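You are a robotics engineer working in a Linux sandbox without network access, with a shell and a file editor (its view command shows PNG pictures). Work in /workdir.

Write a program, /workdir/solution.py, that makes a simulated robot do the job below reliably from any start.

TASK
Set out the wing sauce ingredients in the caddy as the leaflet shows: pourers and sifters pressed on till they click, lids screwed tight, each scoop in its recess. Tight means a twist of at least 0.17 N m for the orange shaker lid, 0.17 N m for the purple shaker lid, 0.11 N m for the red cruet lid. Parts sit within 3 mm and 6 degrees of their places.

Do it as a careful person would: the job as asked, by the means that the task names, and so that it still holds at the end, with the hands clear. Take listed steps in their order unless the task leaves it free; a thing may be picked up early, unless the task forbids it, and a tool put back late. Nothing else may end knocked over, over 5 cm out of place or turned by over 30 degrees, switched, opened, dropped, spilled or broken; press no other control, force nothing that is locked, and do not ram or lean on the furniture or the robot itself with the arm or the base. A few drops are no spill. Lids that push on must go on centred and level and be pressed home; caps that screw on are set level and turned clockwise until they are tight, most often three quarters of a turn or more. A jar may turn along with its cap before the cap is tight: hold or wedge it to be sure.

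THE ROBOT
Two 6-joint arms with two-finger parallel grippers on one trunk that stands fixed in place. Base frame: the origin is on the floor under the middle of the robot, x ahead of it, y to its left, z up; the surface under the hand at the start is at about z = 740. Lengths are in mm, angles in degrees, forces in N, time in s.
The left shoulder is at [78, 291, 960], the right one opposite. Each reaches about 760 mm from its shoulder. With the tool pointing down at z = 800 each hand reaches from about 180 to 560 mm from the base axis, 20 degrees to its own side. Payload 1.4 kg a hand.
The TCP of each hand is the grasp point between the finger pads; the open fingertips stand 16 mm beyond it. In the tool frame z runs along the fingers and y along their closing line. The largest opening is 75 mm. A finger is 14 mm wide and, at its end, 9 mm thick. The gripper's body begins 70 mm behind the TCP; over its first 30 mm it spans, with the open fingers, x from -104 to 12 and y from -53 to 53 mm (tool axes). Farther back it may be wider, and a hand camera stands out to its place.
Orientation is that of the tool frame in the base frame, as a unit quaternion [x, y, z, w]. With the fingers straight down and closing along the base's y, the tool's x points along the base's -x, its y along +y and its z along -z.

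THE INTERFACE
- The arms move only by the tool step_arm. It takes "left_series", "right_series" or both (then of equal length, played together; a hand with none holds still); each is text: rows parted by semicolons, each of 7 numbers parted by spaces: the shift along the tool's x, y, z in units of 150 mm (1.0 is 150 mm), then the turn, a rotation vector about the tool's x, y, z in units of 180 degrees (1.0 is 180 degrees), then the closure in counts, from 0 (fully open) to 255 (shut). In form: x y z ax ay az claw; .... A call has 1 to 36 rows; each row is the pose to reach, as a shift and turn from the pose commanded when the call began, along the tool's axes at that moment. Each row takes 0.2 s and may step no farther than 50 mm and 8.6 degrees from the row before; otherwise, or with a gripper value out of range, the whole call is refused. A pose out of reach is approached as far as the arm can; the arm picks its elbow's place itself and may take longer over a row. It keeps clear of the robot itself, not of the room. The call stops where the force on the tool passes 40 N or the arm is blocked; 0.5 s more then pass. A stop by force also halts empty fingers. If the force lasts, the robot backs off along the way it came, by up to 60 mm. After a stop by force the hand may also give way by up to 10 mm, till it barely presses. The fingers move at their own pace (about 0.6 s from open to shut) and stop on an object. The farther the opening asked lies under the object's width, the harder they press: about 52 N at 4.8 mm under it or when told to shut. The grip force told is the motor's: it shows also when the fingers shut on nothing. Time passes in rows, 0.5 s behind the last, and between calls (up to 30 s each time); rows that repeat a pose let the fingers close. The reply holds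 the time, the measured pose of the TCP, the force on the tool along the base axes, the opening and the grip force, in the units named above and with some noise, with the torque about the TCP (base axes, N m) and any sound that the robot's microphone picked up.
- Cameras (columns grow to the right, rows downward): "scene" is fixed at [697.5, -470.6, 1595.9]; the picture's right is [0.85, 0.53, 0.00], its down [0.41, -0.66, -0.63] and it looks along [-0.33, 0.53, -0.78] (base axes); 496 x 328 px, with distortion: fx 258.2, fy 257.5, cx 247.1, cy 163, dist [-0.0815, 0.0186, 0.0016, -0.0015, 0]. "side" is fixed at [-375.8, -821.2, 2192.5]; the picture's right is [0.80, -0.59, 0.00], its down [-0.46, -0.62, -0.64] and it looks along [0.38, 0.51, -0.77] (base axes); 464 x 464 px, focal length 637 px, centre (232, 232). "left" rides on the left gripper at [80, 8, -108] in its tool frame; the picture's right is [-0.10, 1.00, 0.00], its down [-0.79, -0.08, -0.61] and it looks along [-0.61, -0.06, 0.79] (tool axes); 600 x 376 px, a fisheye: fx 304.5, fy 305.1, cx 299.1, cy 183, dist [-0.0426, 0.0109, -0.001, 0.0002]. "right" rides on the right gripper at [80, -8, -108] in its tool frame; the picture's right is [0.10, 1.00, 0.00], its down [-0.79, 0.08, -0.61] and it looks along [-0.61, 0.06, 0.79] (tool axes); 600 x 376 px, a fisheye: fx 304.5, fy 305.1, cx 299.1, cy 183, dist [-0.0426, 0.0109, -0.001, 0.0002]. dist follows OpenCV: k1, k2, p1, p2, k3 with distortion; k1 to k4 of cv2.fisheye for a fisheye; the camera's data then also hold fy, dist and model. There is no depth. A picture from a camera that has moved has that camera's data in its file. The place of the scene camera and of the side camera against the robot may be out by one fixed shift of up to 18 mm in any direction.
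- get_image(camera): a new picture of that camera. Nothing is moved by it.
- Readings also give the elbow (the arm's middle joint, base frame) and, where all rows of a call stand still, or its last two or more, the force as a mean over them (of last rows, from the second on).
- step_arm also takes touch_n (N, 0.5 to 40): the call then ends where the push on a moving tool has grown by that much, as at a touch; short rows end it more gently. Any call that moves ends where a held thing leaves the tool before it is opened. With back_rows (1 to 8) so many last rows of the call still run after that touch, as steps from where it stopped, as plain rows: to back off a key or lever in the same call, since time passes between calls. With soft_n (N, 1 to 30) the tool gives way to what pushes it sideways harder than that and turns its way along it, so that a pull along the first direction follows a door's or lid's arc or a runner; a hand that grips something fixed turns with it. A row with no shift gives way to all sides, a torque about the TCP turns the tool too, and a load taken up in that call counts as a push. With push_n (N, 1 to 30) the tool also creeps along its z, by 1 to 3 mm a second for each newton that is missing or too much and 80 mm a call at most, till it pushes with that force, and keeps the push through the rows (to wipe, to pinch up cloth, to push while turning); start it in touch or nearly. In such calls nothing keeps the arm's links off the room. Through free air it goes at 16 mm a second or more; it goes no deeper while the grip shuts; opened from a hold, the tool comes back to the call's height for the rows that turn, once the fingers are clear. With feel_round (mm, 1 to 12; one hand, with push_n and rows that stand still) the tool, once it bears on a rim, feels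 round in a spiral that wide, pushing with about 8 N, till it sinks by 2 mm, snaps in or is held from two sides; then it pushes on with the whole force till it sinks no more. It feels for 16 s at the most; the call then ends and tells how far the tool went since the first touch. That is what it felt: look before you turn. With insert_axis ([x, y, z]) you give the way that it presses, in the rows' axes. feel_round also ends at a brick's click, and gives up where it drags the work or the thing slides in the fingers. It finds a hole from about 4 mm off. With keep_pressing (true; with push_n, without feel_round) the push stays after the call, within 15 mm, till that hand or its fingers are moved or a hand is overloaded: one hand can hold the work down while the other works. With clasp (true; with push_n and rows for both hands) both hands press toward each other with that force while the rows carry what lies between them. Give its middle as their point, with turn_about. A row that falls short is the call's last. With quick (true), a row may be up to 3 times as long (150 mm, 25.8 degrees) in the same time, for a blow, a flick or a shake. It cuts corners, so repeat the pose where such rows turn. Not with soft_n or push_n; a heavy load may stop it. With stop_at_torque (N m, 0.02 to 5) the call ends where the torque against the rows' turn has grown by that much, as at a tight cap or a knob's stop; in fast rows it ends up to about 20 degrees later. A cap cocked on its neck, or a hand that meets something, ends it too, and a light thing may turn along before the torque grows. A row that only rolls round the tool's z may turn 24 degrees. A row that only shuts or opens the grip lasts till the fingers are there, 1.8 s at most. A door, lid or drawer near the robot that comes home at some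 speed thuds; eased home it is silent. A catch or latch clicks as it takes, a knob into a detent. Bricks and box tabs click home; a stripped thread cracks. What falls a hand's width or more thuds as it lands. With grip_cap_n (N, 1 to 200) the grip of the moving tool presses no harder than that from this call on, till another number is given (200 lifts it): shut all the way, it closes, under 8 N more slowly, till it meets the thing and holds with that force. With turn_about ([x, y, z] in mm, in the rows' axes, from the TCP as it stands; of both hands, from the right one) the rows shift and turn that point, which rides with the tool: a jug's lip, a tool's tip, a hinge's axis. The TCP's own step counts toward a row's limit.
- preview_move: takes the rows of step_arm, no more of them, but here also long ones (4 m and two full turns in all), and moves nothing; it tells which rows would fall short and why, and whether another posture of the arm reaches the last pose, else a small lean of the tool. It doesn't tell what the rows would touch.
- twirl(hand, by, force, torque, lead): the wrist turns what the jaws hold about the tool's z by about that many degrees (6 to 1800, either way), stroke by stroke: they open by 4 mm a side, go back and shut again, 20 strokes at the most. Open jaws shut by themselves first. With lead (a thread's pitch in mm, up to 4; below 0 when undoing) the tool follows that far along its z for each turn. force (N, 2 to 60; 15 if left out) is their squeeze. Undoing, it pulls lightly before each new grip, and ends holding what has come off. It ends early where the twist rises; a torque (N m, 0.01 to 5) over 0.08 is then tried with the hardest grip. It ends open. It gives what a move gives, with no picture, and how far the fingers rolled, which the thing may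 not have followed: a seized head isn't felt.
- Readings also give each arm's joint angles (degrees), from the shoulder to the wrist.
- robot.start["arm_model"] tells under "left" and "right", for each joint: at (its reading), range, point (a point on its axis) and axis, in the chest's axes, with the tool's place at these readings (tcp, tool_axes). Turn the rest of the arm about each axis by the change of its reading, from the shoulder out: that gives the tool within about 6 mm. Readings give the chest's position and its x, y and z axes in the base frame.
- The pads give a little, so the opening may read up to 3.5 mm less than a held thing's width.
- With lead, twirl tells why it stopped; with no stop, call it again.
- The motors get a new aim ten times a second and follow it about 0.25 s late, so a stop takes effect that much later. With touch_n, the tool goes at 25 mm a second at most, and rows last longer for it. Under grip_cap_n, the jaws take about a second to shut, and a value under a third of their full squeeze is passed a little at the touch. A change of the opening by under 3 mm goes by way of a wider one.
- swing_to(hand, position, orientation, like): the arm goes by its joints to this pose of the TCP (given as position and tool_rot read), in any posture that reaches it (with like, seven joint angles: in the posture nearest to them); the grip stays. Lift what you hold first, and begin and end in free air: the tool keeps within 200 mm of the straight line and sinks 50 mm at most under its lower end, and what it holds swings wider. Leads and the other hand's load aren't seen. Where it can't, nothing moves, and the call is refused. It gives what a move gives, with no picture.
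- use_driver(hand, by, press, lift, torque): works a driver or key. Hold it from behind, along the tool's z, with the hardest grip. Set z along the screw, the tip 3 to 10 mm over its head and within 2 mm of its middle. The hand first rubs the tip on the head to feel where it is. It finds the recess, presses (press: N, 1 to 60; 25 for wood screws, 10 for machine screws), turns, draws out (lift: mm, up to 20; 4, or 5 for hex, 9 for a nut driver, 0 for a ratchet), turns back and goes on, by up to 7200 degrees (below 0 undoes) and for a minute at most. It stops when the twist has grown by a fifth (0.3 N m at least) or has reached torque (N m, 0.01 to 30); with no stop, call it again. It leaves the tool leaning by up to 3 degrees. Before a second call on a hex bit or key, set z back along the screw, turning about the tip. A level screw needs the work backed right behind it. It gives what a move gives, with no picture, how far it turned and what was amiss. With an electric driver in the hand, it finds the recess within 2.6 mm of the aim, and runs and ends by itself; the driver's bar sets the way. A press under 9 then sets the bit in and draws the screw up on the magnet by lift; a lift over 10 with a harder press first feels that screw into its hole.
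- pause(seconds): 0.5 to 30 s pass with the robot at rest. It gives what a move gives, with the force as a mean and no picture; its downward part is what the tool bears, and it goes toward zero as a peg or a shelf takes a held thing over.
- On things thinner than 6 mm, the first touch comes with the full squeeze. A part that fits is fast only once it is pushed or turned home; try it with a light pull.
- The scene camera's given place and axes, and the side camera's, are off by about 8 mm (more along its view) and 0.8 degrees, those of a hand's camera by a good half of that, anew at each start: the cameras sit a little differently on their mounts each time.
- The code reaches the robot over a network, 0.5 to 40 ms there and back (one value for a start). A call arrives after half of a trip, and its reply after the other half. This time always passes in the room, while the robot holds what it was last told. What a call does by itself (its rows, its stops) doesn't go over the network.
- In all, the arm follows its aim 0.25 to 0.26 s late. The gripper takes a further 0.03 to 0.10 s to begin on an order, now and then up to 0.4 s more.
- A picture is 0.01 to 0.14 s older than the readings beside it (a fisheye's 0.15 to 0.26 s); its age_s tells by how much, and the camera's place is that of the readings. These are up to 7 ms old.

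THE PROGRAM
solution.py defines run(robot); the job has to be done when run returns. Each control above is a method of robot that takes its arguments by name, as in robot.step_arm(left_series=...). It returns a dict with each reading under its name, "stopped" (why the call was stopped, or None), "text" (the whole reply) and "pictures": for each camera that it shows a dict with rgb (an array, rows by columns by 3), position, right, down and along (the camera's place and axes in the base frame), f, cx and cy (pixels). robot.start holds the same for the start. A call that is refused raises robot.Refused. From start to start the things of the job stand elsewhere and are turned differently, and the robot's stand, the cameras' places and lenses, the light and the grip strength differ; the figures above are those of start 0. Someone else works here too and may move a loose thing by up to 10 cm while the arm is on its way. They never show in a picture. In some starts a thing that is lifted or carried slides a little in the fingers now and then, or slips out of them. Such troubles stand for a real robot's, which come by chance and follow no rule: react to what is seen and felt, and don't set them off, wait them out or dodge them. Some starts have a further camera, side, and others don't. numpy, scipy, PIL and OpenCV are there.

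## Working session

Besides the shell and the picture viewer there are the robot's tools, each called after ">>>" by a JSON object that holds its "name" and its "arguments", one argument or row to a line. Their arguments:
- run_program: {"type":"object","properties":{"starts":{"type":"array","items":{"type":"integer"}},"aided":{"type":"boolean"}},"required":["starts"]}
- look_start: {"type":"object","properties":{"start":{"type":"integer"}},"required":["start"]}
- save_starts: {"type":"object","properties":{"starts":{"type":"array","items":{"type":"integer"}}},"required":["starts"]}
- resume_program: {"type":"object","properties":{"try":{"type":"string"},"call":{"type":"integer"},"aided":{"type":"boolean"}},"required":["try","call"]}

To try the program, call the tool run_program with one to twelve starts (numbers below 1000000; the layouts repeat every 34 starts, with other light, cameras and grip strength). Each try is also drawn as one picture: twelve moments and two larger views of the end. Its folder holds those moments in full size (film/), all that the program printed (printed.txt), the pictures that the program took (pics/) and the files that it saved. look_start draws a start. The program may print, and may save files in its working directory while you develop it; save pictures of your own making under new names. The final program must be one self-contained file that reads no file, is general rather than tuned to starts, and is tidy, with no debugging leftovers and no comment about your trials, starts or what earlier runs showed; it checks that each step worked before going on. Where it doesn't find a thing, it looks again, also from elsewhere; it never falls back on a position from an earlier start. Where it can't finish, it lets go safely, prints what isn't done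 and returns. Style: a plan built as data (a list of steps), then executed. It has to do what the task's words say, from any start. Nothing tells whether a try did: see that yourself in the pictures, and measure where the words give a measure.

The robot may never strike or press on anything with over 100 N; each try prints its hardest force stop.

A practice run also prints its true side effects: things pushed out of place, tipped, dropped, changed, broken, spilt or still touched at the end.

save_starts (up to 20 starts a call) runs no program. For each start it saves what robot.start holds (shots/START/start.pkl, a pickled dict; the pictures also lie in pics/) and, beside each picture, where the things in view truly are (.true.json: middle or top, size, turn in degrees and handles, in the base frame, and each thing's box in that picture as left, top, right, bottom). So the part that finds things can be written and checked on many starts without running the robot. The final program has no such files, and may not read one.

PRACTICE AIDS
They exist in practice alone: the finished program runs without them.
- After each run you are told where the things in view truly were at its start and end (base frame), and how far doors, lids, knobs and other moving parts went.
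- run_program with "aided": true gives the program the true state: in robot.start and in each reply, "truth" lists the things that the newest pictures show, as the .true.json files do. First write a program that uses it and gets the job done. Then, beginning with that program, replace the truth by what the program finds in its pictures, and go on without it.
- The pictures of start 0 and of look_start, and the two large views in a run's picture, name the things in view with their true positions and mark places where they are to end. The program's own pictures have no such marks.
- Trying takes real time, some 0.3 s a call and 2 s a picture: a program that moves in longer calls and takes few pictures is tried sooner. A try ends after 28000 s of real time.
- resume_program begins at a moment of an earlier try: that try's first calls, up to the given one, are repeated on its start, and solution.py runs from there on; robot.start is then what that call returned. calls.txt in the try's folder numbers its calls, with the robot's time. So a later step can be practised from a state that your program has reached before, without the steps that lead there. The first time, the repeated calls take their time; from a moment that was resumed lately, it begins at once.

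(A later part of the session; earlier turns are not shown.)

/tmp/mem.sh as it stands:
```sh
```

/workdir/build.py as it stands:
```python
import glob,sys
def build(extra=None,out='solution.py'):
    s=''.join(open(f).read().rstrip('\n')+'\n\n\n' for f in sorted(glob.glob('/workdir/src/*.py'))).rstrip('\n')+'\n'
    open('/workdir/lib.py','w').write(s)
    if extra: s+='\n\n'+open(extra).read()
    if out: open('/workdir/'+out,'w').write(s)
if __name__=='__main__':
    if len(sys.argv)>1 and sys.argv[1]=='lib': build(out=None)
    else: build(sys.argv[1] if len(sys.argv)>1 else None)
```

View /workdir/view/a.png

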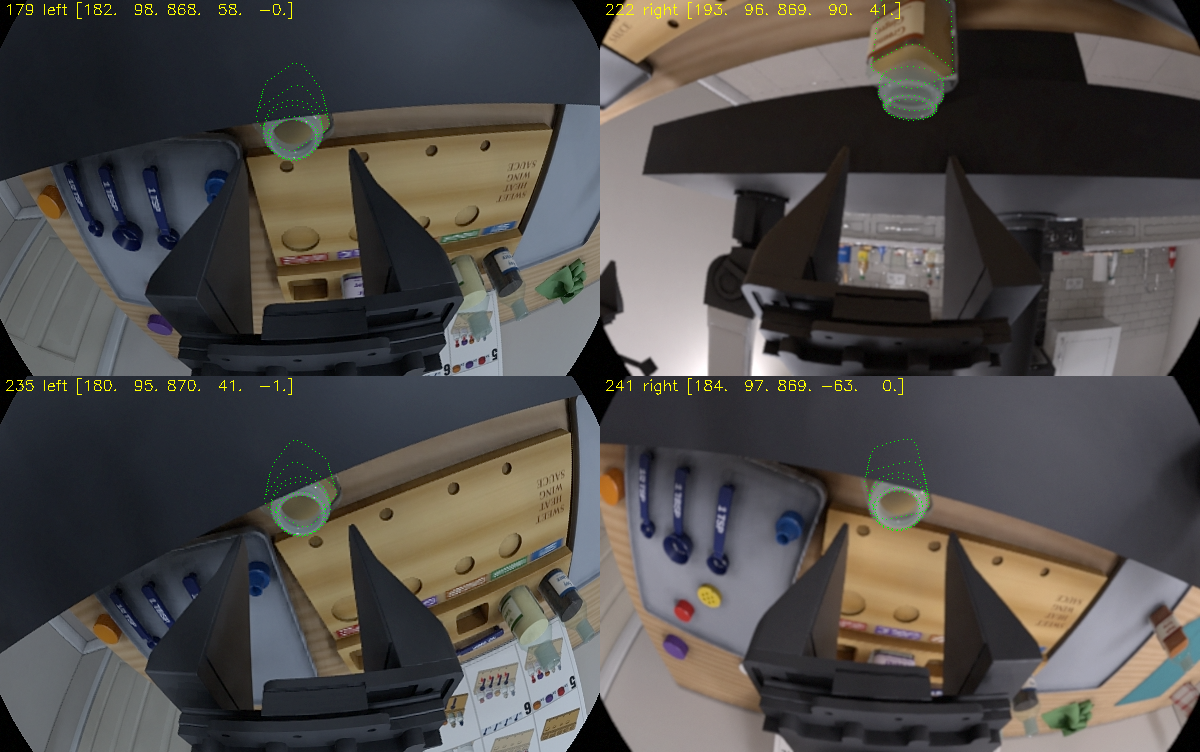

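```bash
cd /workdir && ls && wc -l src/* && cat mk.sh && ps aux | grep -E "mem.sh|python" | head; ls runs | tail -20
```

```text
build.py
dev
f.sh
kin.py
lib.py
mk.sh
pics
py
runs
shots
solution.py
src
start0
tools
view
   197 src/00_geometry.py
   259 src/01_vision.py
   141 src/02_shapes.py
   148 src/02t_things.py
   155 src/03_calibration.py
   195 src/04_arm.py
   142 src/05_planning.py
   300 src/06_room.py
   288 src/07_crew.py
   151 src/08_holds.py
   350 src/09_handling.py
   158 src/10_plan.py
  2484 total
#!/bin/bash
cd /workdir; cat dev/x_common.py dev/$1.py > /tmp/extra.py; python3 build.py /tmp/extra.py; python3 -c "import ast;ast.parse(open('/workdir/solution.py').read())"
agent     3202  0.0  0.1   5392  4160 ?        S    18:06   0:00 bash /tmp/mem.sh
agent     3757  0.0  0.0   4324  2664 ?        S    18:57   0:00 grep -E mem.sh|python
032_start35
032_start36
032_start37
032_start41
032_start43
032_start45
032_start53
032_start60
033_start35
033_start43
034_start38
034_start39
034_start40
034_start42
034_start44
034_start46
034_start47
034_start48
034_start49
034_start50
```

```bash
cd /workdir && cat src/05_planning* src/06_room*
```

```text
# ---------------------------------------------------------------------------- planning

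# The hand as balls (x, y, z, radius) in the tool's frame; a finger's y counts from its pad.
FINGER_BALLS = np.array([[2.5, 4.5, 11.3, 4.5], [-2.5, 4.5, 11.3, 4.5], [2.5, 4.5, 3, 4.5], [-11, 4.5, 0, 4.5],
                         [2.5, 5, -7, 5], [-9, 5, -9, 5], [-20, 5, -11, 5], [0, 6, -20, 7], [-14, 6, -21, 7],
                         [-28, 6, -23, 7], [-2, 8, -34, 9], [-20, 8, -35, 9], [-37, 8, -37, 9], [-4, 12, -53, 12],
                         [-26, 12, -53, 12], [-48, 12, -53, 12], [-66, 12, -60, 12]])
BODY_BALLS = np.array([[x, y, -79, 15] for x in (-2, -30, -60, -90) for y in (-40, -13, 13, 40)]
                      + [[-44, 0, z, 31] for z in (-115, -150, -180)] + [[x, 0, -122, 11] for x in (15, 35, 55)]
                      + [[87, 0, -118, 24]])
NO_LOAD = np.zeros((0, 4))
ROBOT_BLOCKS = (Block(400, 910, 0, 0, PLATE_Z, x=PLATE_X - 200), disc(90, 0, 1700), disc(134, 0, 1020, x=60, y=300),
                disc(134, 0, 1020, x=60, y=-300))
PLAN_LOW, PLAN_HIGH = JOINT_LOW + [8, 8, 26, 7, 10, 8], JOINT_HIGH - [8, 8, 17, 7, 10, 8]


def hand_balls(opening, more=NO_LOAD):
    finger = np.vstack([FINGER_BALLS, more]) + [0, opening / 2, 0, 0]
    return np.vstack([finger, finger * [1, -1, 1, 1], BODY_BALLS])


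def block_balls(blocks, frame):
    """Balls that fill out a thing's blocks."""
    balls = []
    for block in blocks:
        radius = min(block.width, block.depth, block.high - block.low) / 2
        spans = (block.width, block.depth, block.high - block.low)
        ticks = [np.linspace(-1, 1, 1 + int(np.ceil((span - 2 * radius) / 16))) * (span / 2 - radius) for span in spans]
        places = np.stack(np.meshgrid(*ticks), -1).reshape(-1, 3) + [block.x, block.y, (block.low + block.high) / 2]
        balls.append(np.c_[apply(frame, places), np.full(len(places), radius)])
    return np.vstack(balls)


def reach_margin(calibration, hand, tools):
    """Degrees between the joints and their limits; negative where a pose is out of reach."""
    q = calibration.readings(hand, tools)
    return np.minimum(q - PLAN_LOW, PLAN_HIGH - q).min(-1)


def clearance(hand, tools, balls, obstacles, far=40.0):
    """For each pose, the least distance from the arm to the obstacles, (frame, block) each."""
    shape, tools = tools.shape[:-2], tools.reshape(-1, 4, 4)
    q = joints_for(hand, tools)
    elbow, wrist, cuff = np.moveaxis(forward(hand, q)[1][:, 1:], 1, 0)
    motor = cuff + 62 * (rz(-SIDE[hand] * q[:, 0]) @ ry(q[:, 1:4].sum(1) - 180))[:, :, 0]
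    limbs = np.stack([motor, wrist, 0.7 * wrist + 0.3 * elbow, 0.4 * wrist + 0.6 * elbow], 1)
    places = np.concatenate([apply(tools, balls[:, :3]), limbs], 1)
    radii, least = np.r_[balls[:, 3], 40, 40, 36, 36], np.full(len(tools), far)
    lowest = (places[..., 2] - radii).min(1)
    for frame, block in obstacles:
        back = inverse(frame)
        near = block.distance(apply(back, tools[:, :3, 3])) < 330
        if frame[2, 2] > 0.99:
            near &= lowest < frame[2, 3] + block.high + far
        if near.any():
            least[near] = np.minimum(least[near], (block.distance(apply(back, places[near])) - radii).min(1))
    return least.reshape(shape)


def body_clearance(calibration, hand, tools, opening, load=NO_LOAD):
    """The arm's distance from the robot's body, reckoned as its guard does: by the readings, with plump fingers."""
    read = forward(hand, calibration.readings(hand, tools))[0]
    balls = np.vstack([hand_balls(opening, [[-62, 11, -34, 18]]), load])
    return clearance(hand, read, balls, [(pose(), block) for block in ROBOT_BLOCKS])


def heading_of(tools):
    return np.degrees(np.arctan2(-tools[..., 0, 1], tools[..., 1, 1]))


def stance_of(hand, tools):
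    """Tool poses as place, heading (from the arm's own bearing) and tilt."""
    heading, place = heading_of(tools), tools[..., :3, 3]
    tilt = np.degrees(np.arctan2((tools[..., :3, 2] * rz(heading)[..., 0]).sum(-1), -tools[..., 2, 2]))
    return np.concatenate([place, np.stack([wrap(heading - bearing(hand, place)), tilt], -1)], -1)


def tools_of(hand, stances):
    return tool_pose(stances[..., :3], stances[..., 3] + bearing(hand, stances[..., :3]), stances[..., 4])


class Roadmap:
    """Stances drawn by chance between two tool poses, for finding a free way from one to the other.

    gaps gives three margins for each of many poses: from the room, the robot's body and the joints' limits.
    The bolder the map (0, 1, 2), the farther it strays and the closer it passes things.
    """
    SCALE = np.array([1, 1, 0.6, 1.5, 2.0])

    def __init__(self, hand, tools, gaps, keep_tilt, boldness):
        self.hand, self.gaps, self.margin, self.verdicts = hand, gaps, 15 - 5 * boldness, {}
        self.ends = ends = stance_of(hand, tools)
        self.slants = twist(inverse(tools_of(hand, ends)) @ tools)
        self.at_ends = gaps(tools)[:, None] - [1 + boldness ** 3, 1 + boldness]
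        rng, count = np.random.default_rng(boldness), 260 * (1 + 2 * boldness)
        spread = np.array([90, 90, 60, 35, 0 if keep_tilt else 18]) * rng.uniform(0.1, 1.3 + boldness / 2, (count, 1))
        part = np.clip(rng.uniform(-0.2 * boldness, 1 + 0.2 * boldness, (count, 1)), 0, 1)
        loose = ends[0] + part * (ends[1] - ends[0]) + [0, 0, 50, 0, 0] + spread * rng.standard_normal((count, 5))
        nodes = np.vstack([ends + [0, 0, rise, 0, 0] for rise in (25, 50, 85, 120, 160)] + [loose])
        self.nodes = np.vstack([ends, nodes[self.free(nodes)][:110 + 40 * boldness]])

    def tools(self, stances):
        """The poses for these stances; near the ends they take on the slant of the closing line there."""
        from_ends = norm((stances[:, None] - self.ends) * self.SCALE) + 1e-6
        shares = np.maximum(1 - from_ends / 150, 0) * from_ends[:, ::-1] / from_ends.sum(1, keepdims=True)
        return tools_of(self.hand, stances) @ from_twist(shares @ self.slants)

    def free(self, stances):
        from_ends, tools = norm((stances[:, None] - self.ends) * [1, 1, 0.3, 1.5, 2.0]), self.tools(stances)
        needed = np.minimum(self.margin, (self.at_ends + 0.2 * from_ends).min(-1))
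        return (self.gaps(tools) > needed).all(0)

    def leg(self, first, second):
        start, end = self.nodes[[first, second]]
        return np.linspace(start, end, 2 + int(norm((end - start) * self.SCALE) / 8))[1:]

    def is_open(self, *pair):
        if pair not in self.verdicts:
            self.verdicts[pair] = self.free(self.leg(*pair)).all()
        return self.verdicts[pair]

    def straightened(self, way):
        corners = [0]
        while corners[-1] != 1:
            corners.append(next(node for node in way[::-1] if self.is_open(corners[-1], node)))
        return self.tools(np.vstack([self.leg(*pair) for pair in zip(corners, corners[1:])]))

    def route(self):
        """Tool poses on a free way; None without one."""
        costs, way = (norm((self.nodes[:, None] - self.nodes) * self.SCALE) + 25) ** 1.5, [0, 1]
        for _ in range(500):
            blocked = next((pair for pair in zip(way, way[1:]) if not self.is_open(*pair)), None)
            if blocked is None:
                return self.straightened(way)
            costs[blocked] = costs[blocked[::-1]] = np.inf
            lengths, before = dijkstra(costs, indices=1, return_predecessors=True)
            if not np.isfinite(lengths[0]):
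                break
            way = [0]
            while way[-1] != 1:
                way.append(before[way[-1]])
        return None
# ---------------------------------------------------------------------------- the room

TABLE_LOW, TABLE_HIGH = np.array([150.0, -540.0]), np.array([810.0, 780.0])
TALLEST = 135.0


def table_points(pitch):
    xs, ys = (np.arange(low, high, pitch) for low, high in zip(TABLE_LOW + pitch / 2, TABLE_HIGH))
    return np.stack(np.meshgrid(xs, ys, TABLE_Z), -1).reshape(-1, 3)


class Room:
    """Where things are. What stands in the caddy is kept in the caddy's frame and moves with it.

    fast names the things that are pressed or screwed on. missed lists the (name, place) pairs where a thing
    was expected in vain, barred the (hand, tool pose) pairs that have led to a setback in the step at hand.
    """

    def __init__(self, calibration):
        self.calibration = calibration
        self.loose, self.seated, self.fast = {}, {}, set()
        self.trays, self.leaflet, self.vacated, self.missed, self.barred = [], None, [], [], []

    @property
    def caddy(self):
        return self.calibration.caddy

    def frames(self, skip=()):
        known = {**self.loose, **{name: self.caddy @ frame for name, frame in self.seated.items()}}
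        return {name: frame for name, frame in known.items() if name not in skip}

    def forget(self, name):
        self.loose.pop(name, None)
        self.seated.pop(name, None)

    def lose(self, name, place):
        if name not in self.fast:
            self.forget(name)
            self.missed.append((name, place))

    def missed_at(self, name):
        return np.reshape([place for other, place in self.missed if other == name], (-1, 3))

    def has_fallen(self, name):
        return name in self.loose and is_fallen(self.loose[name])

    def stack(self, frame):
        """The seated things on one upright with this frame."""
        return [name for name, seat in self.seated.items() if norm((self.caddy @ seat - frame)[:2, 3]) < 15]

    def imagine(self, seats):
        """The room as it will be with these things (name: frame in the caddy) seated too."""
        later = copy(self)
        later.loose = {name: frame for name, frame in self.loose.items() if name not in seats}
        later.seated = {**seats, **self.seated}
        return later

    def floors(self):
        return ([(pose(), Block(3000, 3000, 0, 0, TABLE_Z)), (self.caddy, CADDY_BLOCKS[0])]
                + [(tray, TRAY_FLOOR) for tray in self.trays])

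    def level(self, places):
        """The height of the surface under each place."""
        under = np.concatenate([places[..., :2], np.full(places.shape[:-1] + (1,), TABLE_Z)], -1)
        return np.max([np.where(block.distance(apply(inverse(frame), under)) < 0.01, frame[2, 3] + block.high, 0)
                       for frame, block in self.floors()], 0)

    def stand(self, kind, frame):
        """A measured pose, set on the surface under it. Only a scoop or a fallen thing may lie aslant."""
        yaw, pitch = np.degrees(np.arctan2([frame[1, 0], frame[2, 1]], [frame[0, 0], frame[2, 2]]))
        height = self.level(apply(frame, 0.3 * kind.top * UP)) + (kind.righting.width / 2 if is_fallen(frame) else 0)
        return pose(rz(yaw) @ rx(pitch if is_fallen(frame) or kind.family == "scoop" else 0), [*frame[:2, 3], height])

    def put(self, name, frame):
        self.forget(name)
        self.loose[name] = self.stand(KINDS[name], frame)

    def card(self):
        """The leaflet; while it is not found, all the room that it may take."""
        foot, width = (shift(560, 0, TABLE_Z), 3000) if self.leaflet is None else (self.leaflet, CARD_WIDTH + 8)
        return foot @ pose(ry(CARD_LEAN)), Block(200, width, 0, -100, CARD_HEIGHT + 5, x=98)

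    def things(self, skip=()):
        return [(frame, block) for name, frame in self.frames(skip).items() for block in KINDS[name].solids]

    def rims(self):
        return [(tray, TRAY_RIM) for tray in self.trays]

    def walls(self, skip=()):
        """All that stands up from the floors."""
        return self.rims() + [self.card(), (self.caddy, CADDY_BLOCKS[1])] + self.things(skip)

    def obstacles(self, skip=()):
        return self.floors() + self.walls(skip)

    def overhead(self):
        """Obstacles for an arm that can't be sure where things stand."""
        return self.walls() + [(pose(), Block(3000, 3000, 0, 0, TABLE_Z + TALLEST))]

    def may_hold(self, kind, places, on_caddy):
        """Whether a thing is to be looked for at these places: not where it was missed twice, nor in a recess."""
        card, block = self.card()
        allowed = (block.distance(apply(inverse(card), places)) > 4) | (self.leaflet is None)
        for block in RECESSES if on_caddy else CADDY_BLOCKS:
            allowed &= block.distance(apply(inverse(self.caddy), places)) > (0 if on_caddy else 4)
        return allowed & ((norm(places[..., None, :2] - self.missed_at(kind.name)[:, :2]) < 15).sum(-1) < 2)

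    def cover(self, shot, skip=(), more=()):
        """Tells which points (camera's frame) lie behind something."""
        blocks = self.things(skip) + list(more) + [(pose(), ROBOT_BLOCKS[0])]

        def hidden(points):
            points, covered = apply(shot.camera, points), np.zeros(len(points), bool)
            for frame, block in blocks:
                back = inverse(frame)
                covered |= block.crosses(apply(back, shot.camera[:3, 3]), apply(back, points), 1.0)
            return covered
        return hidden


# ---------------------------------------------------------------------------- finding things

FOUND, SURE = 0.42, 0.64


def bamboo_colour(shots, caddy):
    """The deck's colour in one camera's pictures, where it has no glare."""
    deck = apply(caddy, [[x, y, DECK_Z] for x in range(-70, 150, 15) for y in (-70, -55, -40)])
    colours = np.vstack([sample(shot.rgb, shot.pixels(deck))[shot.quality(deck) > 0] for shot in shots])
    order = np.argsort(colours[:, 2] / colours[:, 0])
    return colours[order[len(order) // 10:len(order) // 2]].mean(0)


def likeness(kind, colours, bamboo):
    """How like the thing's colour these are, from 0 to 1; glare may pale it."""
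    best = 0
    for glare in (0.0, 0.15, 0.4):
        miss = np.log(np.maximum((colours + 8) / (bamboo + 8), 0.01) / (np.exp(kind.colour) + glare * np.array([1, 1.3, 2])))
        light = miss.mean(-1, keepdims=True)
        best = np.maximum(best, (1 - 0.6 * glare) / (1 + ((miss - light) ** 2).sum(-1) / 0.12 + light[..., 0] ** 2 / 0.7))
    return best


def window(shot, pitch, least):
    """A raster over the part of the table that a picture shows well."""
    points = table_points(30)
    shown = points[shot.quality(points) > least, :2]
    return Grid(shown.min(0) - 30, shown.max(0) + 30, pitch) if len(shown) else None


def distinct(hints, apart, count):
    """The best supported places among (score, frame) hints from several pictures."""
    chosen, places = [], np.array([frame[:2, 3] for _, frame in hints]).reshape(-1, 2)
    scores = np.array([score for score, _ in hints])
    backing = [score + 0.3 * np.sort(scores[norm(places - place) < apart])[-4:].sum() for score, place in zip(scores, places)]
    for index in np.argsort(backing)[::-1]:
        if all(norm(places[index] - frame[:2, 3]) > apart for frame in chosen) and len(chosen) < count:
            chosen.append(hints[index][1])
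    return chosen


def examine(model, points, frame, sigma, shots, judge=lambda shot, frame: 1.0):
    """How well the pictures that show a place best bear out a model there, and the pose they give it."""
    views = sorted(((shot.quality(apply(frame, points)).mean(), k) for k, shot in enumerate(shots)), reverse=True)
    results = []
    for quality, index in views[:4]:
        shot = shots[index]
        if len(results) == 2 and max(results[0][0], results[1][0]) < 0.3:
            break
        if quality > max(0.15, 0.4 * views[0][0]):
            fit = locate(shot, model, inverse(shot.camera) @ frame, sigma)
            found = shot.camera @ fit.frame
            results.append((fit.support * min(1, 2 * fit.seen) * judge(shot, found), quality, found))
    if not results:
        return 0.0, frame
    merits, qualities, frames = (np.array(column) for column in zip(*results))
    weights = qualities * (merits + 0.01) ** 3
    return (0.6 * merits.max() + 0.4 * merits @ qualities / (qualities.sum() + 0.1),
            frame @ from_twist(weights @ twist(inverse(frame) @ frames) / weights.sum()))


def find_furniture(room, shots):
    """Finds the two trays and the leaflet."""
    for model, height, yaws, count in ((tray_edges, 12, np.arange(0, 180, 4), 2), (leaflet_edges, 0, np.arange(-20, 21, 2), 1)):
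        edges, grid = model(1000 * UP), Grid(TABLE_LOW - 60, TABLE_HIGH + 60, 4.0)
        off_caddy = CADDY_BLOCKS[0].distance(apply(inverse(room.caddy), np.dstack([grid.xy, np.full(grid.shape, TABLE_Z)]))) > 20
        off_caddy &= (count == 2) | (grid.xy[..., 0] > room.caddy[0, 3] + 100)
        hints = [hint for shot in shots
                 for hint in sweep(shot, edges[edges.places[:, 2] == height], grid, TABLE_Z, yaws, 1.2, 3, off_caddy)]
        sigma = np.array([7, 7 if count == 2 else 25, 3, 0.4, 0.4, 2])
        results = [examine(model, edges.places[edges.places[:, 2] < 100], frame, sigma, shots)
                   for frame in distinct(hints, 30, 8)]
        found = []
        for merit, frame in sorted(results, key=lambda result: -result[0]):
            if merit > 0.55 and len(found) < count and all(norm(frame[:2, 3] - other[:2, 3]) > 200 for other in found):
                found.append(on_table(frame))
        if count == 2:
            room.trays = found
        elif found:
            room.leaflet = found[0]


def hints_of(kind, shot, room, on_caddy, fallen=False):
    """Places in one picture with the thing's colour and its rims."""
    grid, body = window(shot, 1.6, 0.3), kind.drawn[0][0]
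    if grid is None:
        return []
    height = kind.righting.width / 2 if fallen else body.high
    colours = cv2.GaussianBlur(grid.view(shot, TABLE_Z + 3 + height)[0], (0, 0), body.width / 14)[::2, ::2]
    cells = np.dstack([grid.xy[::2, ::2], np.full(colours.shape[:2], TABLE_Z)])
    quality = shot.quality(cells.reshape(-1, 3) + [0, 0, kind.top / 2]).reshape(cells.shape[:2])
    favour = likeness(kind, colours, shot.bamboo) * room.may_hold(kind, cells, on_caddy) * np.minimum(quality / 0.4, 1)
    favour = cv2.resize(favour, grid.shape[::-1])
    if fallen:
        hints = sweep(shot, kind.lying_outline(), grid, TABLE_Z + 3, np.arange(0, 360, 10), 1.0, 3, favour)
        return [(score, frame @ kind.lying) for score, frame in hints]
    yaws = np.arange(0, 90, 15) if kind.period == 90 else [0]
    return sweep(shot, kind.rims(len(yaws) == 1), grid, TABLE_Z + 3, yaws, 0.6, 3, favour)


def merit_at(kind, frame, shots):
    """How well the pictures bear out a thing at about this frame, in edges and colour; and the pose they give it."""
    body, fallen = kind.drawn[0][0], is_fallen(frame)
    points = np.vstack([block.outline(6)[0] for block, _, _, _ in kind.drawn])
    patch = disc(0.65 * body.width, 0, (body.low + body.high) / 2 if fallen else body.high).outline(16)[0]

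    def judge(shot, found):
        colour = np.median(sample(shot.rgb, shot.pixels(apply(found, patch))), 0)
        return np.sqrt(likeness(kind, colour, shot.bamboo))
    sigma = [5, 5, 3, 3.0 if kind.family == "scoop" else 0.4, 0.4, 4 if kind.period else 0.01]
    return examine(kind.edges, points, frame, np.array([6, 3, 7, 3, 6, 0.01] if fallen else sigma), shots, judge)


def weigh_up(kind, hint, shots, room):
    """The merit of a hint, and the pose that the pictures give the thing there."""
    frame = room.stand(kind, hint)
    frames = [frame]
    if kind.period and not is_fallen(frame):
        extent = 110 * kind.period / 360 + 20
        grid = Grid(frame[:2, 3] - extent, frame[:2, 3] + extent, 1.6)
        near = np.exp(-norm(grid.xy - frame[:2, 3]) ** 2 / 200)
        best = sorted(shots, key=lambda shot: -shot.quality(apply(frame, kind.drawn[0][0].outline(6)[0])).mean())[:3]
        turns = [hint for shot in best for hint in
                 sweep(shot, kind.rims(False), grid, frame[2, 3], np.arange(0, kind.period, 5), 1.0, 1, near)]
        frames = [frame] if kind.period == 90 or not turns else []
        for _, turned in sorted(turns, key=lambda hint: -hint[0]):
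            if len(frames) < 2 and all(abs(wrap(yaw_of(turned) - yaw_of(other), kind.period)) > 10 for other in frames):
                frames.append(turned)
    return max((merit_at(kind, frame, shots) for frame in frames), key=lambda found: found[0])


def leads_on(kind, shots, room, on_caddy, fallen=False):
    """Yields (merit, frame) where the pictures seem to show a thing and no other one is known to be."""
    hints = [hint for shot in shots for hint in hints_of(kind, shot, room, on_caddy, fallen)]
    for hint in distinct(hints, 14, 6):
        merit, frame = weigh_up(kind, hint, shots, room)
        frame = room.stand(kind, frame)
        heart = apply(frame, 5 * UP)
        if merit > FOUND and all(block.distance(apply(inverse(at), heart)) > 4 for at, block in room.things()):
            yield merit, frame


def find_things(room, names, shots):
    """Enters those of these things into the room that the pictures show, no two at one place."""
    leads, places = [], []
    for row, name in enumerate(names):
        kind = KINDS[name]
        for merit, frame in leads_on(kind, shots, room, False):
            column = next((k for k, place in enumerate(places) if norm(place - frame[:3, 3]) < 22), len(places))
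            places[column:column + 1] = [frame[:3, 3]]
            leads.append((merit, row, column, frame))
            if merit > SURE - 0.08 * (kind.family == "bottle") and kind.family != "scoop":
                break
    merits, frames = np.zeros((len(names), len(places))), {}
    for merit, row, column, frame in sorted(leads, key=lambda lead: lead[0]):
        merits[row, column], frames[row, column] = merit - FOUND / 2, frame
    for row, column in zip(*linear_sum_assignment(merits, maximize=True)):
        if (row, column) in frames:
            room.put(names[row], frames[row, column])


def find_again(room, name, shots):
    """Enters a lost thing into the room, standing or fallen; tells whether the pictures show it."""
    kind = KINDS[name]
    leads = list(leads_on(kind, shots, room, True))
    if kind.righting and max([merit for merit, _ in leads] + [0]) < SURE:
        leads += leads_on(kind, shots, room, True, fallen=True)
    if leads:
        room.put(name, max(leads, key=lambda lead: lead[0])[1])
    return bool(leads)


def find_on_seat(room, name, seat, shots):
    """Enters a thing that was lost by its seat (caddy's frame), if the pictures show it there; tells whether."""
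    misses = norm((room.missed_at(name) - apply(room.caddy, seat[:3, 3]))[:, :2]) < 30
    if misses[-1:].any() and misses.sum() < 3:
        merit, frame = merit_at(KINDS[name], room.caddy @ seat, shots)
        if merit > FOUND:
            room.seated[name] = inverse(room.caddy) @ frame
    return name in room.seated
```

```bash
cd /workdir && kill 3202; cat src/07_crew* src/08_holds*
```

```text
# ---------------------------------------------------------------------------- moving and looking

CADDY_CORNERS = np.array([[x, y, DECK_Z] for x in (-150, 0, 150) for y in (-100, 100)], float)
VIEW_NOISE = np.diag(np.square([0.5, 0.5, 0.5, 0.1, 0.1, 0.1]))


class Crew:
    """The two arms, of which one works while the other waits aside, and what they know of the room."""

    def __init__(self, robot):
        self.calibration = Calibration()
        self.room = Room(self.calibration)
        self.arms = {hand: Arm(robot, hand, self.calibration) for hand in SIDE}
        self.rng = np.random.default_rng(0)
        self.parked, self.surveyed, self.bamboo = set(), False, {}
        self.arm, self.held, self.goal, self.caddy_lost = self.arms["right"], None, None, False

    def gaps(self, obstacles, tools):
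        """For each pose, how far the hand and its load are from the obstacles, the robot's body and its limits."""
        arm = self.arm
        opening = max(arm.opening, 75 * (1 - arm.closure / 255))
        load = block_balls(self.held.kind.solids, self.held.frame) if self.held else NO_LOAD
        return np.array([clearance(arm.hand, tools, np.vstack([hand_balls(opening), load]), obstacles),
                         body_clearance(self.calibration, arm.hand, tools, opening, load),
                         15 + 2 * reach_margin(self.calibration, arm.hand, tools)])

    def go(self, tool, high=False):
        """Takes the hand, with what it carries, to a pose by a free way; if high, over all that may stand about."""
        arm, filled = self.arm, self.held is not None and self.held.kind.family == "bottle"
        gaps = partial(self.gaps, self.room.overhead() if high or not self.surveyed else self.room.obstacles())
        self.goal = arm.hand, tool
        for boldness in range(3) if reach_margin(self.calibration, arm.hand, tool) > -7 else ():
            way = Roadmap(arm.hand, np.array([arm.tool, tool]), gaps, filled, boldness).route()
            if way is not None:
                self.parked.discard(arm.hand)
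                return arm.move(way, 140 if filled else 200)
        raise Setback("there is no free way")

    def back_off(self):
        """Takes the hand a short straight way clear of what it may have touched."""
        arm, obstacles = self.arm, self.room.obstacles()
        home = unit((shoulder(arm.hand) - arm.tool[:3, 3]) * [1, 1, 0])
        for way in (40 * UP, 20 * UP, 30 * UP + 20 * home, (25, 0, 30), 25 * home, (30, 0, 0)):
            tools = np.concatenate([[arm.tool], between(arm.tool, shift(*way) @ arm.tool, 8)])
            margins = self.gaps(obstacles, tools)
            if (margins > np.minimum(margins[:, :1] - 2, 8)).all():
                with suppress(Setback):
                    arm.move(tools[1:], 60)
                    break
        arm.moved = False

    def check_hold(self):
        if self.held is not None and abs(self.arm.opening - self.held.width) > 4:
            raise Setback("it slipped out of the fingers")

    def park(self, hand):
        if hand not in self.parked:
            self.arm, heading = self.arms[hand], 63 * SIDE[hand]
            self.go(tool_pose(shoulder(hand) + rz(heading) @ [250, 0, 40], heading, 0))
            self.parked.add(hand)

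    def use(self, hand):
        for other in SIDE:
            if other != hand:
                self.park(other)
        self.arm = self.arms[hand]
        return self.arm

    def viewpoints(self):
        """Poses high over the table, drawn by chance, and where each puts the camera."""
        hand = self.arm.hand
        stances = self.rng.uniform([170, -130, 890, -85, -25], [620, 680, 1120, 85, 45], (2500, 5))
        tools = tools_of(hand, stances * [1, SIDE[hand], 1, 1, 1])
        tools = tools[reach_margin(self.calibration, hand, tools) > 4]
        tools = tools[clearance(hand, tools, hand_balls(75), self.room.overhead()) > 30]
        tools = tools[body_clearance(self.calibration, hand, tools, 75) > 25]
        return tools, tools @ self.calibration.mount[hand]

    def look_from(self, tool):
        """A picture from this pose, or from as far as the hand gets."""
        self.arm.closure = 0
        try:
            self.go(tool, high=self.arm.tool[2, 3] > TABLE_Z + TALLEST + 30)
        except Setback:
            self.back_off()
        return self.arm.look()

    def see_caddy(self, shot, hidden=None):
        """Corrects the calibration by the caddy in a picture; gives the fit if it shows."""
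        view, covariance = self.calibration.expect(shot)
        fit = locate(shot, caddy_edges, view, covariance + VIEW_NOISE, hidden)
        shot.caddy_absent = fit.seen > 0.3 and fit.support < 0.4
        if fit.support < 0.56 or fit.seen < 0.08 or fit.surprise > 5:
            return None
        self.calibration.update(shot, fit)
        shot.camera = self.calibration.camera(shot.hand, shot.joints, shot.play)
        return fit

    def calibrate(self, sightings):
        """Looks at the caddy from postures that differ widely, and adds what it sees to the sightings."""
        arm, (tools, cameras) = self.arm, self.viewpoints()
        joints, shots, count = joints_for(arm.hand, tools), [], 0
        middle = table_points(60)[norm(table_points(60)[:, :2] - [420, 110]) < 260]
        while count < 6:
            if len(shots) == 14:
                raise Setback("the caddy is not in sight")
            shown = arm.lens.quality(apply(self.room.caddy, CADDY_CORNERS) if sightings else middle, cameras)
            shown = np.minimum(shown, 0.7).mean(1)
            novelty = np.min([norm((joints - shot.joints) * [2, 1, 1, 1, 1, 0.7]) for shot in shots] or [shown], 0)
            shot = self.look_from(tools[np.argmax(novelty * (shown > 0.85 * shown.max()))])
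            shots.append(shot)
            fit = (count >= 2 and self.see_caddy(shot)) or find_caddy(shot)
            if fit is not None:
                count += 1
                sightings.append((shot, fit))
                self.calibration.start_over(sightings)
        self.calibration.mount[arm.hand] = find_mount(shots)
        cover_gripper(arm.lens, self.calibration.mount[arm.hand])
        self.bring_up_to_date(shots)
        self.bamboo[arm.hand] = bamboo_colour(shots, self.room.caddy)
        return shots

    def bring_up_to_date(self, shots):
        for shot in shots:
            shot.camera = self.calibration.camera(shot.hand, shot.joints, shot.play)
            shot.bamboo = self.bamboo.get(shot.hand)
            cover_gripper(shot, self.calibration.mount[shot.hand])

    def scan(self, hand, points, shots, most):
        """Takes more pictures with a hand, till each of the points shows well in two."""
        arm, (tools, cameras) = self.use(hand), self.viewpoints()
        shown, chosen = np.minimum(arm.lens.quality(points, cameras), 0.7), []
        best = np.sort([np.zeros(len(points))] * 2 + [np.minimum(shot.quality(points), 0.7) for shot in shots], 0)[-2:]
        for _ in range(most):
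            gains = (np.maximum(np.sqrt(shown) - np.sqrt(best[1]), 0) + 0.4 * np.maximum(shown - best[0], 0)).mean(1)
            if chosen and gains.max() < 0.015:
                break
            chosen.append(gains.argmax())
            best = np.sort(np.vstack([best, shown[chosen[-1]]]), 0)[-2:]
        more = [self.look_from(tools[k]) for k in sorted(chosen, key=lambda k: SIDE[hand] * tools[k, 1, 3])]
        self.bring_up_to_date(more)
        return more

    def open_table(self, hand, beyond=0):
        """Points on a hand's half of the table round the caddy, but not on it."""
        points = table_points(30)
        ahead, aside = (points - self.room.caddy[:3, 3])[:, :2].T * [[1], [SIDE[hand]]]
        off_caddy = CADDY_BLOCKS[0].distance(apply(inverse(self.room.caddy), points)) > 0
        return points[off_caddy & (np.abs(ahead - 45) < 265 + beyond) & (aside > -30) & (aside < 530 + beyond)]

    def survey(self):
        """Calibrates both arms and finds all that stands on the table."""
        sightings, shots = [], []
        for hand in ("right", "left"):
            self.use(hand)
            shots += self.calibrate(sightings)
            self.bring_up_to_date(shots)
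            shots += self.scan(hand, self.open_table(hand), shots, 6)
        find_furniture(self.room, shots)
        find_things(self.room, list(KINDS), shots)
        for hand in ("left", "right") * 2:
            missing = [name for name in KINDS if name not in self.room.loose]
            if missing or len(self.room.trays) < 2 or self.room.leaflet is None:
                more = self.scan(hand, self.open_table(hand, 100), [], 5)
                shots = shots[-20:] + more
                if len(self.room.trays) < 2 or self.room.leaflet is None:
                    find_furniture(self.room, shots)
                find_things(self.room, missing, more)
        self.surveyed = True

    def search(self, name, seat):
        """Looks for a thing anew: round where it was last missed, on its seat if that is near, then all over."""
        room, points, hands, tours = self.room, table_points(25), list(SIDE), []
        for last in room.missed_at(name)[-1:]:
            hands.sort(key=lambda hand: norm(shoulder(hand) - last))
            tours = [(hands[0], points[norm((points - last)[:, :2]) < far], 3) for far in (130, 250)]
        for hand, area, most in tours + [(hand, self.open_table(hand, 100), 6) for hand in hands]:
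            shots = self.scan(hand, area, [], most)
            if find_again(room, name, shots) or find_on_seat(room, name, seat, shots):
                return
        raise Impasse("it is nowhere in sight")

    def cover(self, shot, name=""):
        """What hides the thing of this name in a picture; without a name, what hides the caddy."""
        more = [(raised(self.room.caddy, -1.5), block) for block in CADDY_BLOCKS] + self.room.rims() if name else []
        if self.held is not None and self.held.kind.name != name:
            more += [(self.arm.tool @ self.held.frame, block) for block in self.held.kind.solids]
        return self.room.cover(shot, [name], more)

    def look(self):
        """A picture by the hand at work, with the calibration corrected by the caddy in it."""
        shot = self.arm.look()
        hidden = self.cover(shot)
        if self.see_caddy(shot, hidden) is None and shot.quality(apply(self.room.caddy, CADDY_CORNERS)).max() > 0.3:
            before = self.calibration.covariance
            self.calibration.loosen(6, 2)
            if self.see_caddy(shot, hidden) is None:
                self.calibration.covariance = before
                if shot.caddy_absent and not self.caddy_lost:
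                    self.caddy_lost = True
                    raise Setback("the caddy does not show where it should be")
        return shot

    def refind_caddy(self):
        """Looks at the caddy from above, wherever it has gone."""
        tools, cameras = self.viewpoints()
        shown = np.minimum(self.arm.lens.quality(apply(self.room.caddy, 1.4 * CADDY_CORNERS), cameras), 0.7).mean(1)
        for tool in tools[np.argsort(-shown)[:20:5]]:
            shot = self.look_from(tool)
            fit = self.see_caddy(shot, self.cover(shot))
            if fit is None and (fit := find_caddy(shot)) is not None:
                found = shot.camera @ fit.frame
                self.calibration.state[-3:] = *found[:2, 3], yaw_of(found)
                self.calibration.loosen(20, 5)
                fit = self.see_caddy(shot, self.cover(shot))
            if fit is not None:
                self.caddy_lost = False
                return
        raise Setback("the caddy is not in sight")

    def see(self, shot, track, base, doubt=None, turns=(0,)):
        return track.see(shot, base, self.cover(shot, track.kind.name), doubt, turns)


class Track:
    """A thing's pose in some frame of reference, refined picture by picture.

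    A doubt holds four deviations: sideways, upward, in lean and in yaw.
    """
    depth_noise, proof = 0.008, 0.08

    def __init__(self, name, frame, doubt):
        self.kind, self.frame, self.fallen = KINDS[name], frame, is_fallen(frame)
        self.covariance, self.shown, self.support = self.spread(doubt), 0.0, 0.0

    def spread(self, doubt):
        sideways, upward, lean, yaw = doubt
        if self.fallen:
            return np.diag(np.square([sideways, upward, sideways, lean, yaw, 0.01]))
        return np.diag(np.square([sideways, sideways, upward, lean, lean, yaw if self.kind.period else 0.01]))

    def see(self, shot, base, hidden, doubt=None, turns=(0,)):
        """Tells whether the picture shows the thing.

        With a doubt or a covariance, it may have moved by that much, after one of the turns. That
        is believed only where the picture clearly speaks for it.
        """
        view = inverse(shot.camera) @ base @ self.frame
        prior, slack = self.covariance + self.spread((0.3, 0.3, 0.1, 0.2)), self.spread((0.6, 0.6, 0.1, 0.5))
        fit = unmoved = locate(shot, self.kind.edges, view, prior + slack, hidden)
        if doubt is not None:
            wide, points = doubt if np.ndim(doubt) == 2 else self.spread(doubt), self.kind.rims(False).places
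            for turned in turns:
                other = locate(shot, self.kind.edges, view @ pose(rz(turned)), prior + wide, hidden)
                other = locate(shot, self.kind.edges, other.frame, 0.1 * wide + slack, hidden)
                apart = norm(shot.project(apply(other.frame, points)) - shot.project(apply(unmoved.frame, points)))
                if other.support > max(fit.support, unmoved.support + self.proof) and apart.mean() > 1.5:
                    fit = other
            prior = prior if fit is unmoved else prior + wide
        self.shown, self.support = fit.seen, fit.support
        if fit.support < 0.48 or fit.seen < 0.2:
            return False
        ray = np.r_[inverse(fit.frame)[:3, 3], 0, 0, 0]
        noise = np.linalg.inv(fit.information / 2 + np.eye(6) / 400) + self.depth_noise ** 2 * np.outer(ray, ray)
        gain = prior @ np.linalg.inv(prior + noise)
        self.frame = self.frame @ from_twist(gain @ twist(inverse(view) @ fit.frame))
        self.covariance = prior - gain @ prior
        self.covariance = (self.covariance + self.covariance.T) / 2
        return True


class Held(Track):
    """A thing between the fingers, kept in the tool's frame. Its size says little about its distance."""
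    depth_noise, proof = 0.03, 0.12

    def __init__(self, track, arm, hold, was_loose):
        super().__init__(track.kind.name, track.frame, (0.5, 0.3, 0.3, 2))
        self.origin, self.was_loose = track.frame, was_loose
        self.width, self.opening, self.rise = arm.opening, hold.opening, hold.rise
        self.frame, self.covariance = inverse(arm.tool) @ track.frame, self.covariance + track.covariance
        self.frame[1, 3] -= apply(self.frame, hold.point)[1]

    def sliding(self):
        """How the thing may slide between the pads, as a covariance."""
        tool = inverse(self.frame)
        (x, y, z), pivot = tool[:3, :3].T, apply(tool, GRIP_POINT)
        ways = np.array([np.r_[x, 0, 0, 0], np.r_[z, 0, 0, 0], np.r_[np.radians(1) * np.cross(pivot, y), y]])
        return 25 * ways.T @ ways
# ---------------------------------------------------------------------------- choosing holds

SIGHT_BALLS = np.array([[80 * part, 0, 9 - 117 * part, 10 - 6 * part] for part in (0.25, 0.4, 0.55, 0.7)])
DETOUR, HOPELESS = 2.5, 15.0


def grip_pose(point, heading, tilt):
    """The tool with its pads round the upright through a point, and its fingertips level with that point."""
    tool, lean = tool_pose(np.zeros(3), heading, tilt), np.radians(tilt)
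    tool[..., :3, 3] = point + 7 * (np.cos(lean) + np.abs(np.sin(lean)))[..., None] * UP - apply(tool, GRIP_POINT)
    return tool


def least_gap(balls, obstacles):
    return min((block.distance(apply(inverse(frame), balls[:, :3])) - balls[:, 3]).min() for frame, block in obstacles)


@dataclass
class Hold:
    """One way to hold a thing: the tool's pose in its frame, how wide the hand opens for it, and how high it rises."""
    tool: np.ndarray
    point: np.ndarray
    width: float
    opening: float
    rise: float


@lru_cache(maxsize=None)
class Holds:
    """Every way to hold a thing that stands, or has fallen. Holds that its symmetry makes alike share a group."""

    def __init__(self, kind, fallen):
        rows = np.array([(*grip.point, grip.width, grip.cost, tilt, heading)
                         for grip in ([kind.righting] if fallen else kind.grips)
                         for tilt in grip.tilts for heading in grip.headings], float)
        tools = grip_pose(rows[:, :3], rows[:, 6], rows[:, 5])
        fits = [least_gap(hand_balls(width + 1.2), [(inverse(tool), block) for block in kind.solids]) > -0.3
                for tool, width in zip(tools, rows[:, 3])]
        rows, self.tools = rows[fits], tools[fits]
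        self.points, self.widths, self.costs = rows[:, :3], rows[:, 3], rows[:, 4]
        self.openings = self.widths + (16 if kind.family == "bottle" else 11)
        self.rises = kind.top - self.points[:, 2] + 25
        rows[:, 6] %= kind.period or 1
        self.groups = np.unique(rows, axis=0, return_inverse=True)[1].ravel()

    def __getitem__(self, index):
        return Hold(*(column[index] for column in (self.tools, self.points, self.widths, self.openings, self.rises)))

    def leg(self, taking, leaving):
        """The cost of each hold (last axis) for taking the thing up at one place and leaving it at another."""
        best = np.full((self.groups.max() + 1,) + leaving.shape[:-1], np.inf)
        np.minimum.at(best, self.groups, leaving.T)
        return taking + best[self.groups].T


def strain(room, hand, tools, openings, skip, exacting=False, slack=0.0):
    """How awkward each tool pose is; infinite where the arm can't take it, even with this much slack."""
    reach = reach_margin(room.calibration, hand, np.array([tools, raised(tools, 50)])).min(0)
    reach[np.abs(tools[:, 2, 1]) > 0.16] = -99
    costs, openings = np.full(len(tools), np.inf), np.broadcast_to(openings, len(tools))
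    for opening in np.unique(openings[reach > -3.5 - slack]):
        chosen = (reach > -3.5 - slack) & (openings == opening)
        able, balls = tools[chosen], hand_balls(opening, FINGER_BALLS[:4] - [0, 5.5, 0, 0])
        tips = apply(able, balls[:2, :3])[..., 2].min() - balls[0, 3]
        steps = [(frame, block) for frame, block in room.floors() if frame[2, 3] + block.high > tips + 5]
        gap = np.minimum(clearance(hand, able, balls, room.walls(skip) + steps, 25.0),
                         clearance(hand, able, BODY_BALLS, room.floors(), 25.0) + 2)
        body = body_clearance(room.calibration, hand, able, opening)
        sight = clearance(hand, able, SIGHT_BALLS, room.things(skip) + [(room.caddy, CADDY_BLOCKS[1])], 0.0)
        heading, tilt = stance_of(hand, able)[:, 3:].T
        costs[chosen] = (np.where(np.minimum(gap - 1, body + 8) > -slack, 50 / (np.maximum(gap, 0) + 2) ** 2, np.inf)
                         + 2 * (np.maximum(15 - body, 0) / 15) ** 2 + 1.5 * np.clip(-sight / 8, 0, 1)
                         + (np.maximum(6 - reach[chosen], 0) / 8) ** 2 + 0.3 * (heading / 90) ** 2
                         + (1.5 if exacting else 0.6) * ((tilt - 8) / 45) ** 2)
    for barred in (tool for barred_hand, tool in room.barred if barred_hand == hand):
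        costs += 2 * np.exp(-(((tools - barred)[:, :3] / [0.6, 0.6, 0.6, 80]) ** 2).sum((1, 2)))
    return costs


def holds_on(room, name):
    return Holds(KINDS[name], room.has_fallen(name))


def hold_costs(room, name, frame, exacting=False, hands=SIDE):
    """For each hand, the cost of each hold on a thing at this frame; exacting where it has to fit there."""
    holds, skip = holds_on(room, name), [name] + room.stack(frame)
    return np.array([strain(room, hand, frame @ holds.tools, holds.openings, skip, exacting)
                     + holds.costs * (5 if exacting else 1) for hand in hands])


def free_spots(room, name, rng, for_long=False):
    """Frames at which a thing can wait: on the deck, on the trays, or where another one stood."""
    kind, walls = KINDS[name], room.walls([name]) + [(shift(20, 0, 0), ROBOT_BLOCKS[0])]
    recesses = [(room.caddy, block) for block in RECESSES]
    feet = np.vstack([replace(block, high=-1).outline(8)[0] for block in kind.solids if block.low == 0])
    areas = [apply(room.caddy, rng.uniform([-140, -70, 0], [140, -10, 0], (250, 3)))]
    if for_long and kind.family == "scoop":
        areas = [[]]
    areas += [apply(tray, rng.uniform([-130, -90, 0], [130, 90, 0], (60, 3))) for tray in room.trays]
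    if kind.family != "scoop" and room.vacated:
        areas.append(np.array(room.vacated))
    spots = []
    for places, most in zip(areas, (20, 10, 10, 6)):
        found = []
        for place in places:
            frame = pose(rz(rng.uniform(0, kind.period)), [*place[:2], room.level(place)])
            under = apply(frame, feet)
            if (len(found) < most and (room.level(under) == frame[2, 3]).all()
                    and least_gap(np.c_[under, np.zeros(len(under))], recesses) > 4
                    and least_gap(block_balls(kind.solids, frame), walls) > 10):
                found.append(frame)
        spots += found
    return spots


def choose_way(room, name, leaving, rng, later=None):
    """The cheapest (cost, hand, spot) to get a thing to where its holds cost this much.

    spot is where it has to be set down on the way, or None. With later, it waits there till the
    room is like that. A fallen thing is first stood up.
    """
    holds, taking, fallen = holds_on(room, name), hold_costs(room, name, room.frames()[name]), room.has_fallen(name)
    direct = holds.leg(taking, leaving).min(1) + (np.inf if later or fallen else 0)
    best = direct.min(), list(SIDE)[direct.argmin()], None
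    for bearable in (2, 4, 6) if np.isfinite(taking.min()) else ():
        for spot in free_spots(room, name, rng, later is not None) if best[0] > DETOUR + bearable else ():
            there = hold_costs(room, name, spot)
            first = holds.leg(taking, there).min(1)
            cost = first.min() + DETOUR
            if cost < best[0] and not fallen:
                cost += holds.leg(hold_costs(later, name, spot) if later else there, leaving).min()
            if cost < best[0]:
                best = cost, list(SIDE)[first.argmin()], spot
    return best


def choose_strokes(room, name):
    """The cheapest (cost, hand, tilt, first heading, last heading) for turning a seated lid clockwise."""
    kind, frame = KINDS[name], room.frames()[name]
    point, best = apply(frame, kind.grips[0].point), (np.inf,)
    for hand in SIDE:
        headings = bearing(hand, point) + np.arange(-100, 101, 5)
        tools = grip_pose(point, *np.meshgrid(headings, TILTS))
        costs = strain(room, hand, tools.reshape(-1, 4, 4), kind.grips[0].width + 11, room.stack(frame), True)
        for span in (20, 30, 40, 60, 80, 100, 120):
            worst = sliding_window_view(costs.reshape(len(TILTS), -1), span // 5 + 1, 1).max(-1) + 80 / span
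            row, column = np.unravel_index(worst.argmin(), worst.shape)
            best = min(best, (worst.min(), hand, TILTS[row], headings[column] + span, headings[column]))
    if not np.isfinite(best[0]):
        raise Impasse("no hand can turn it")
    return best
```

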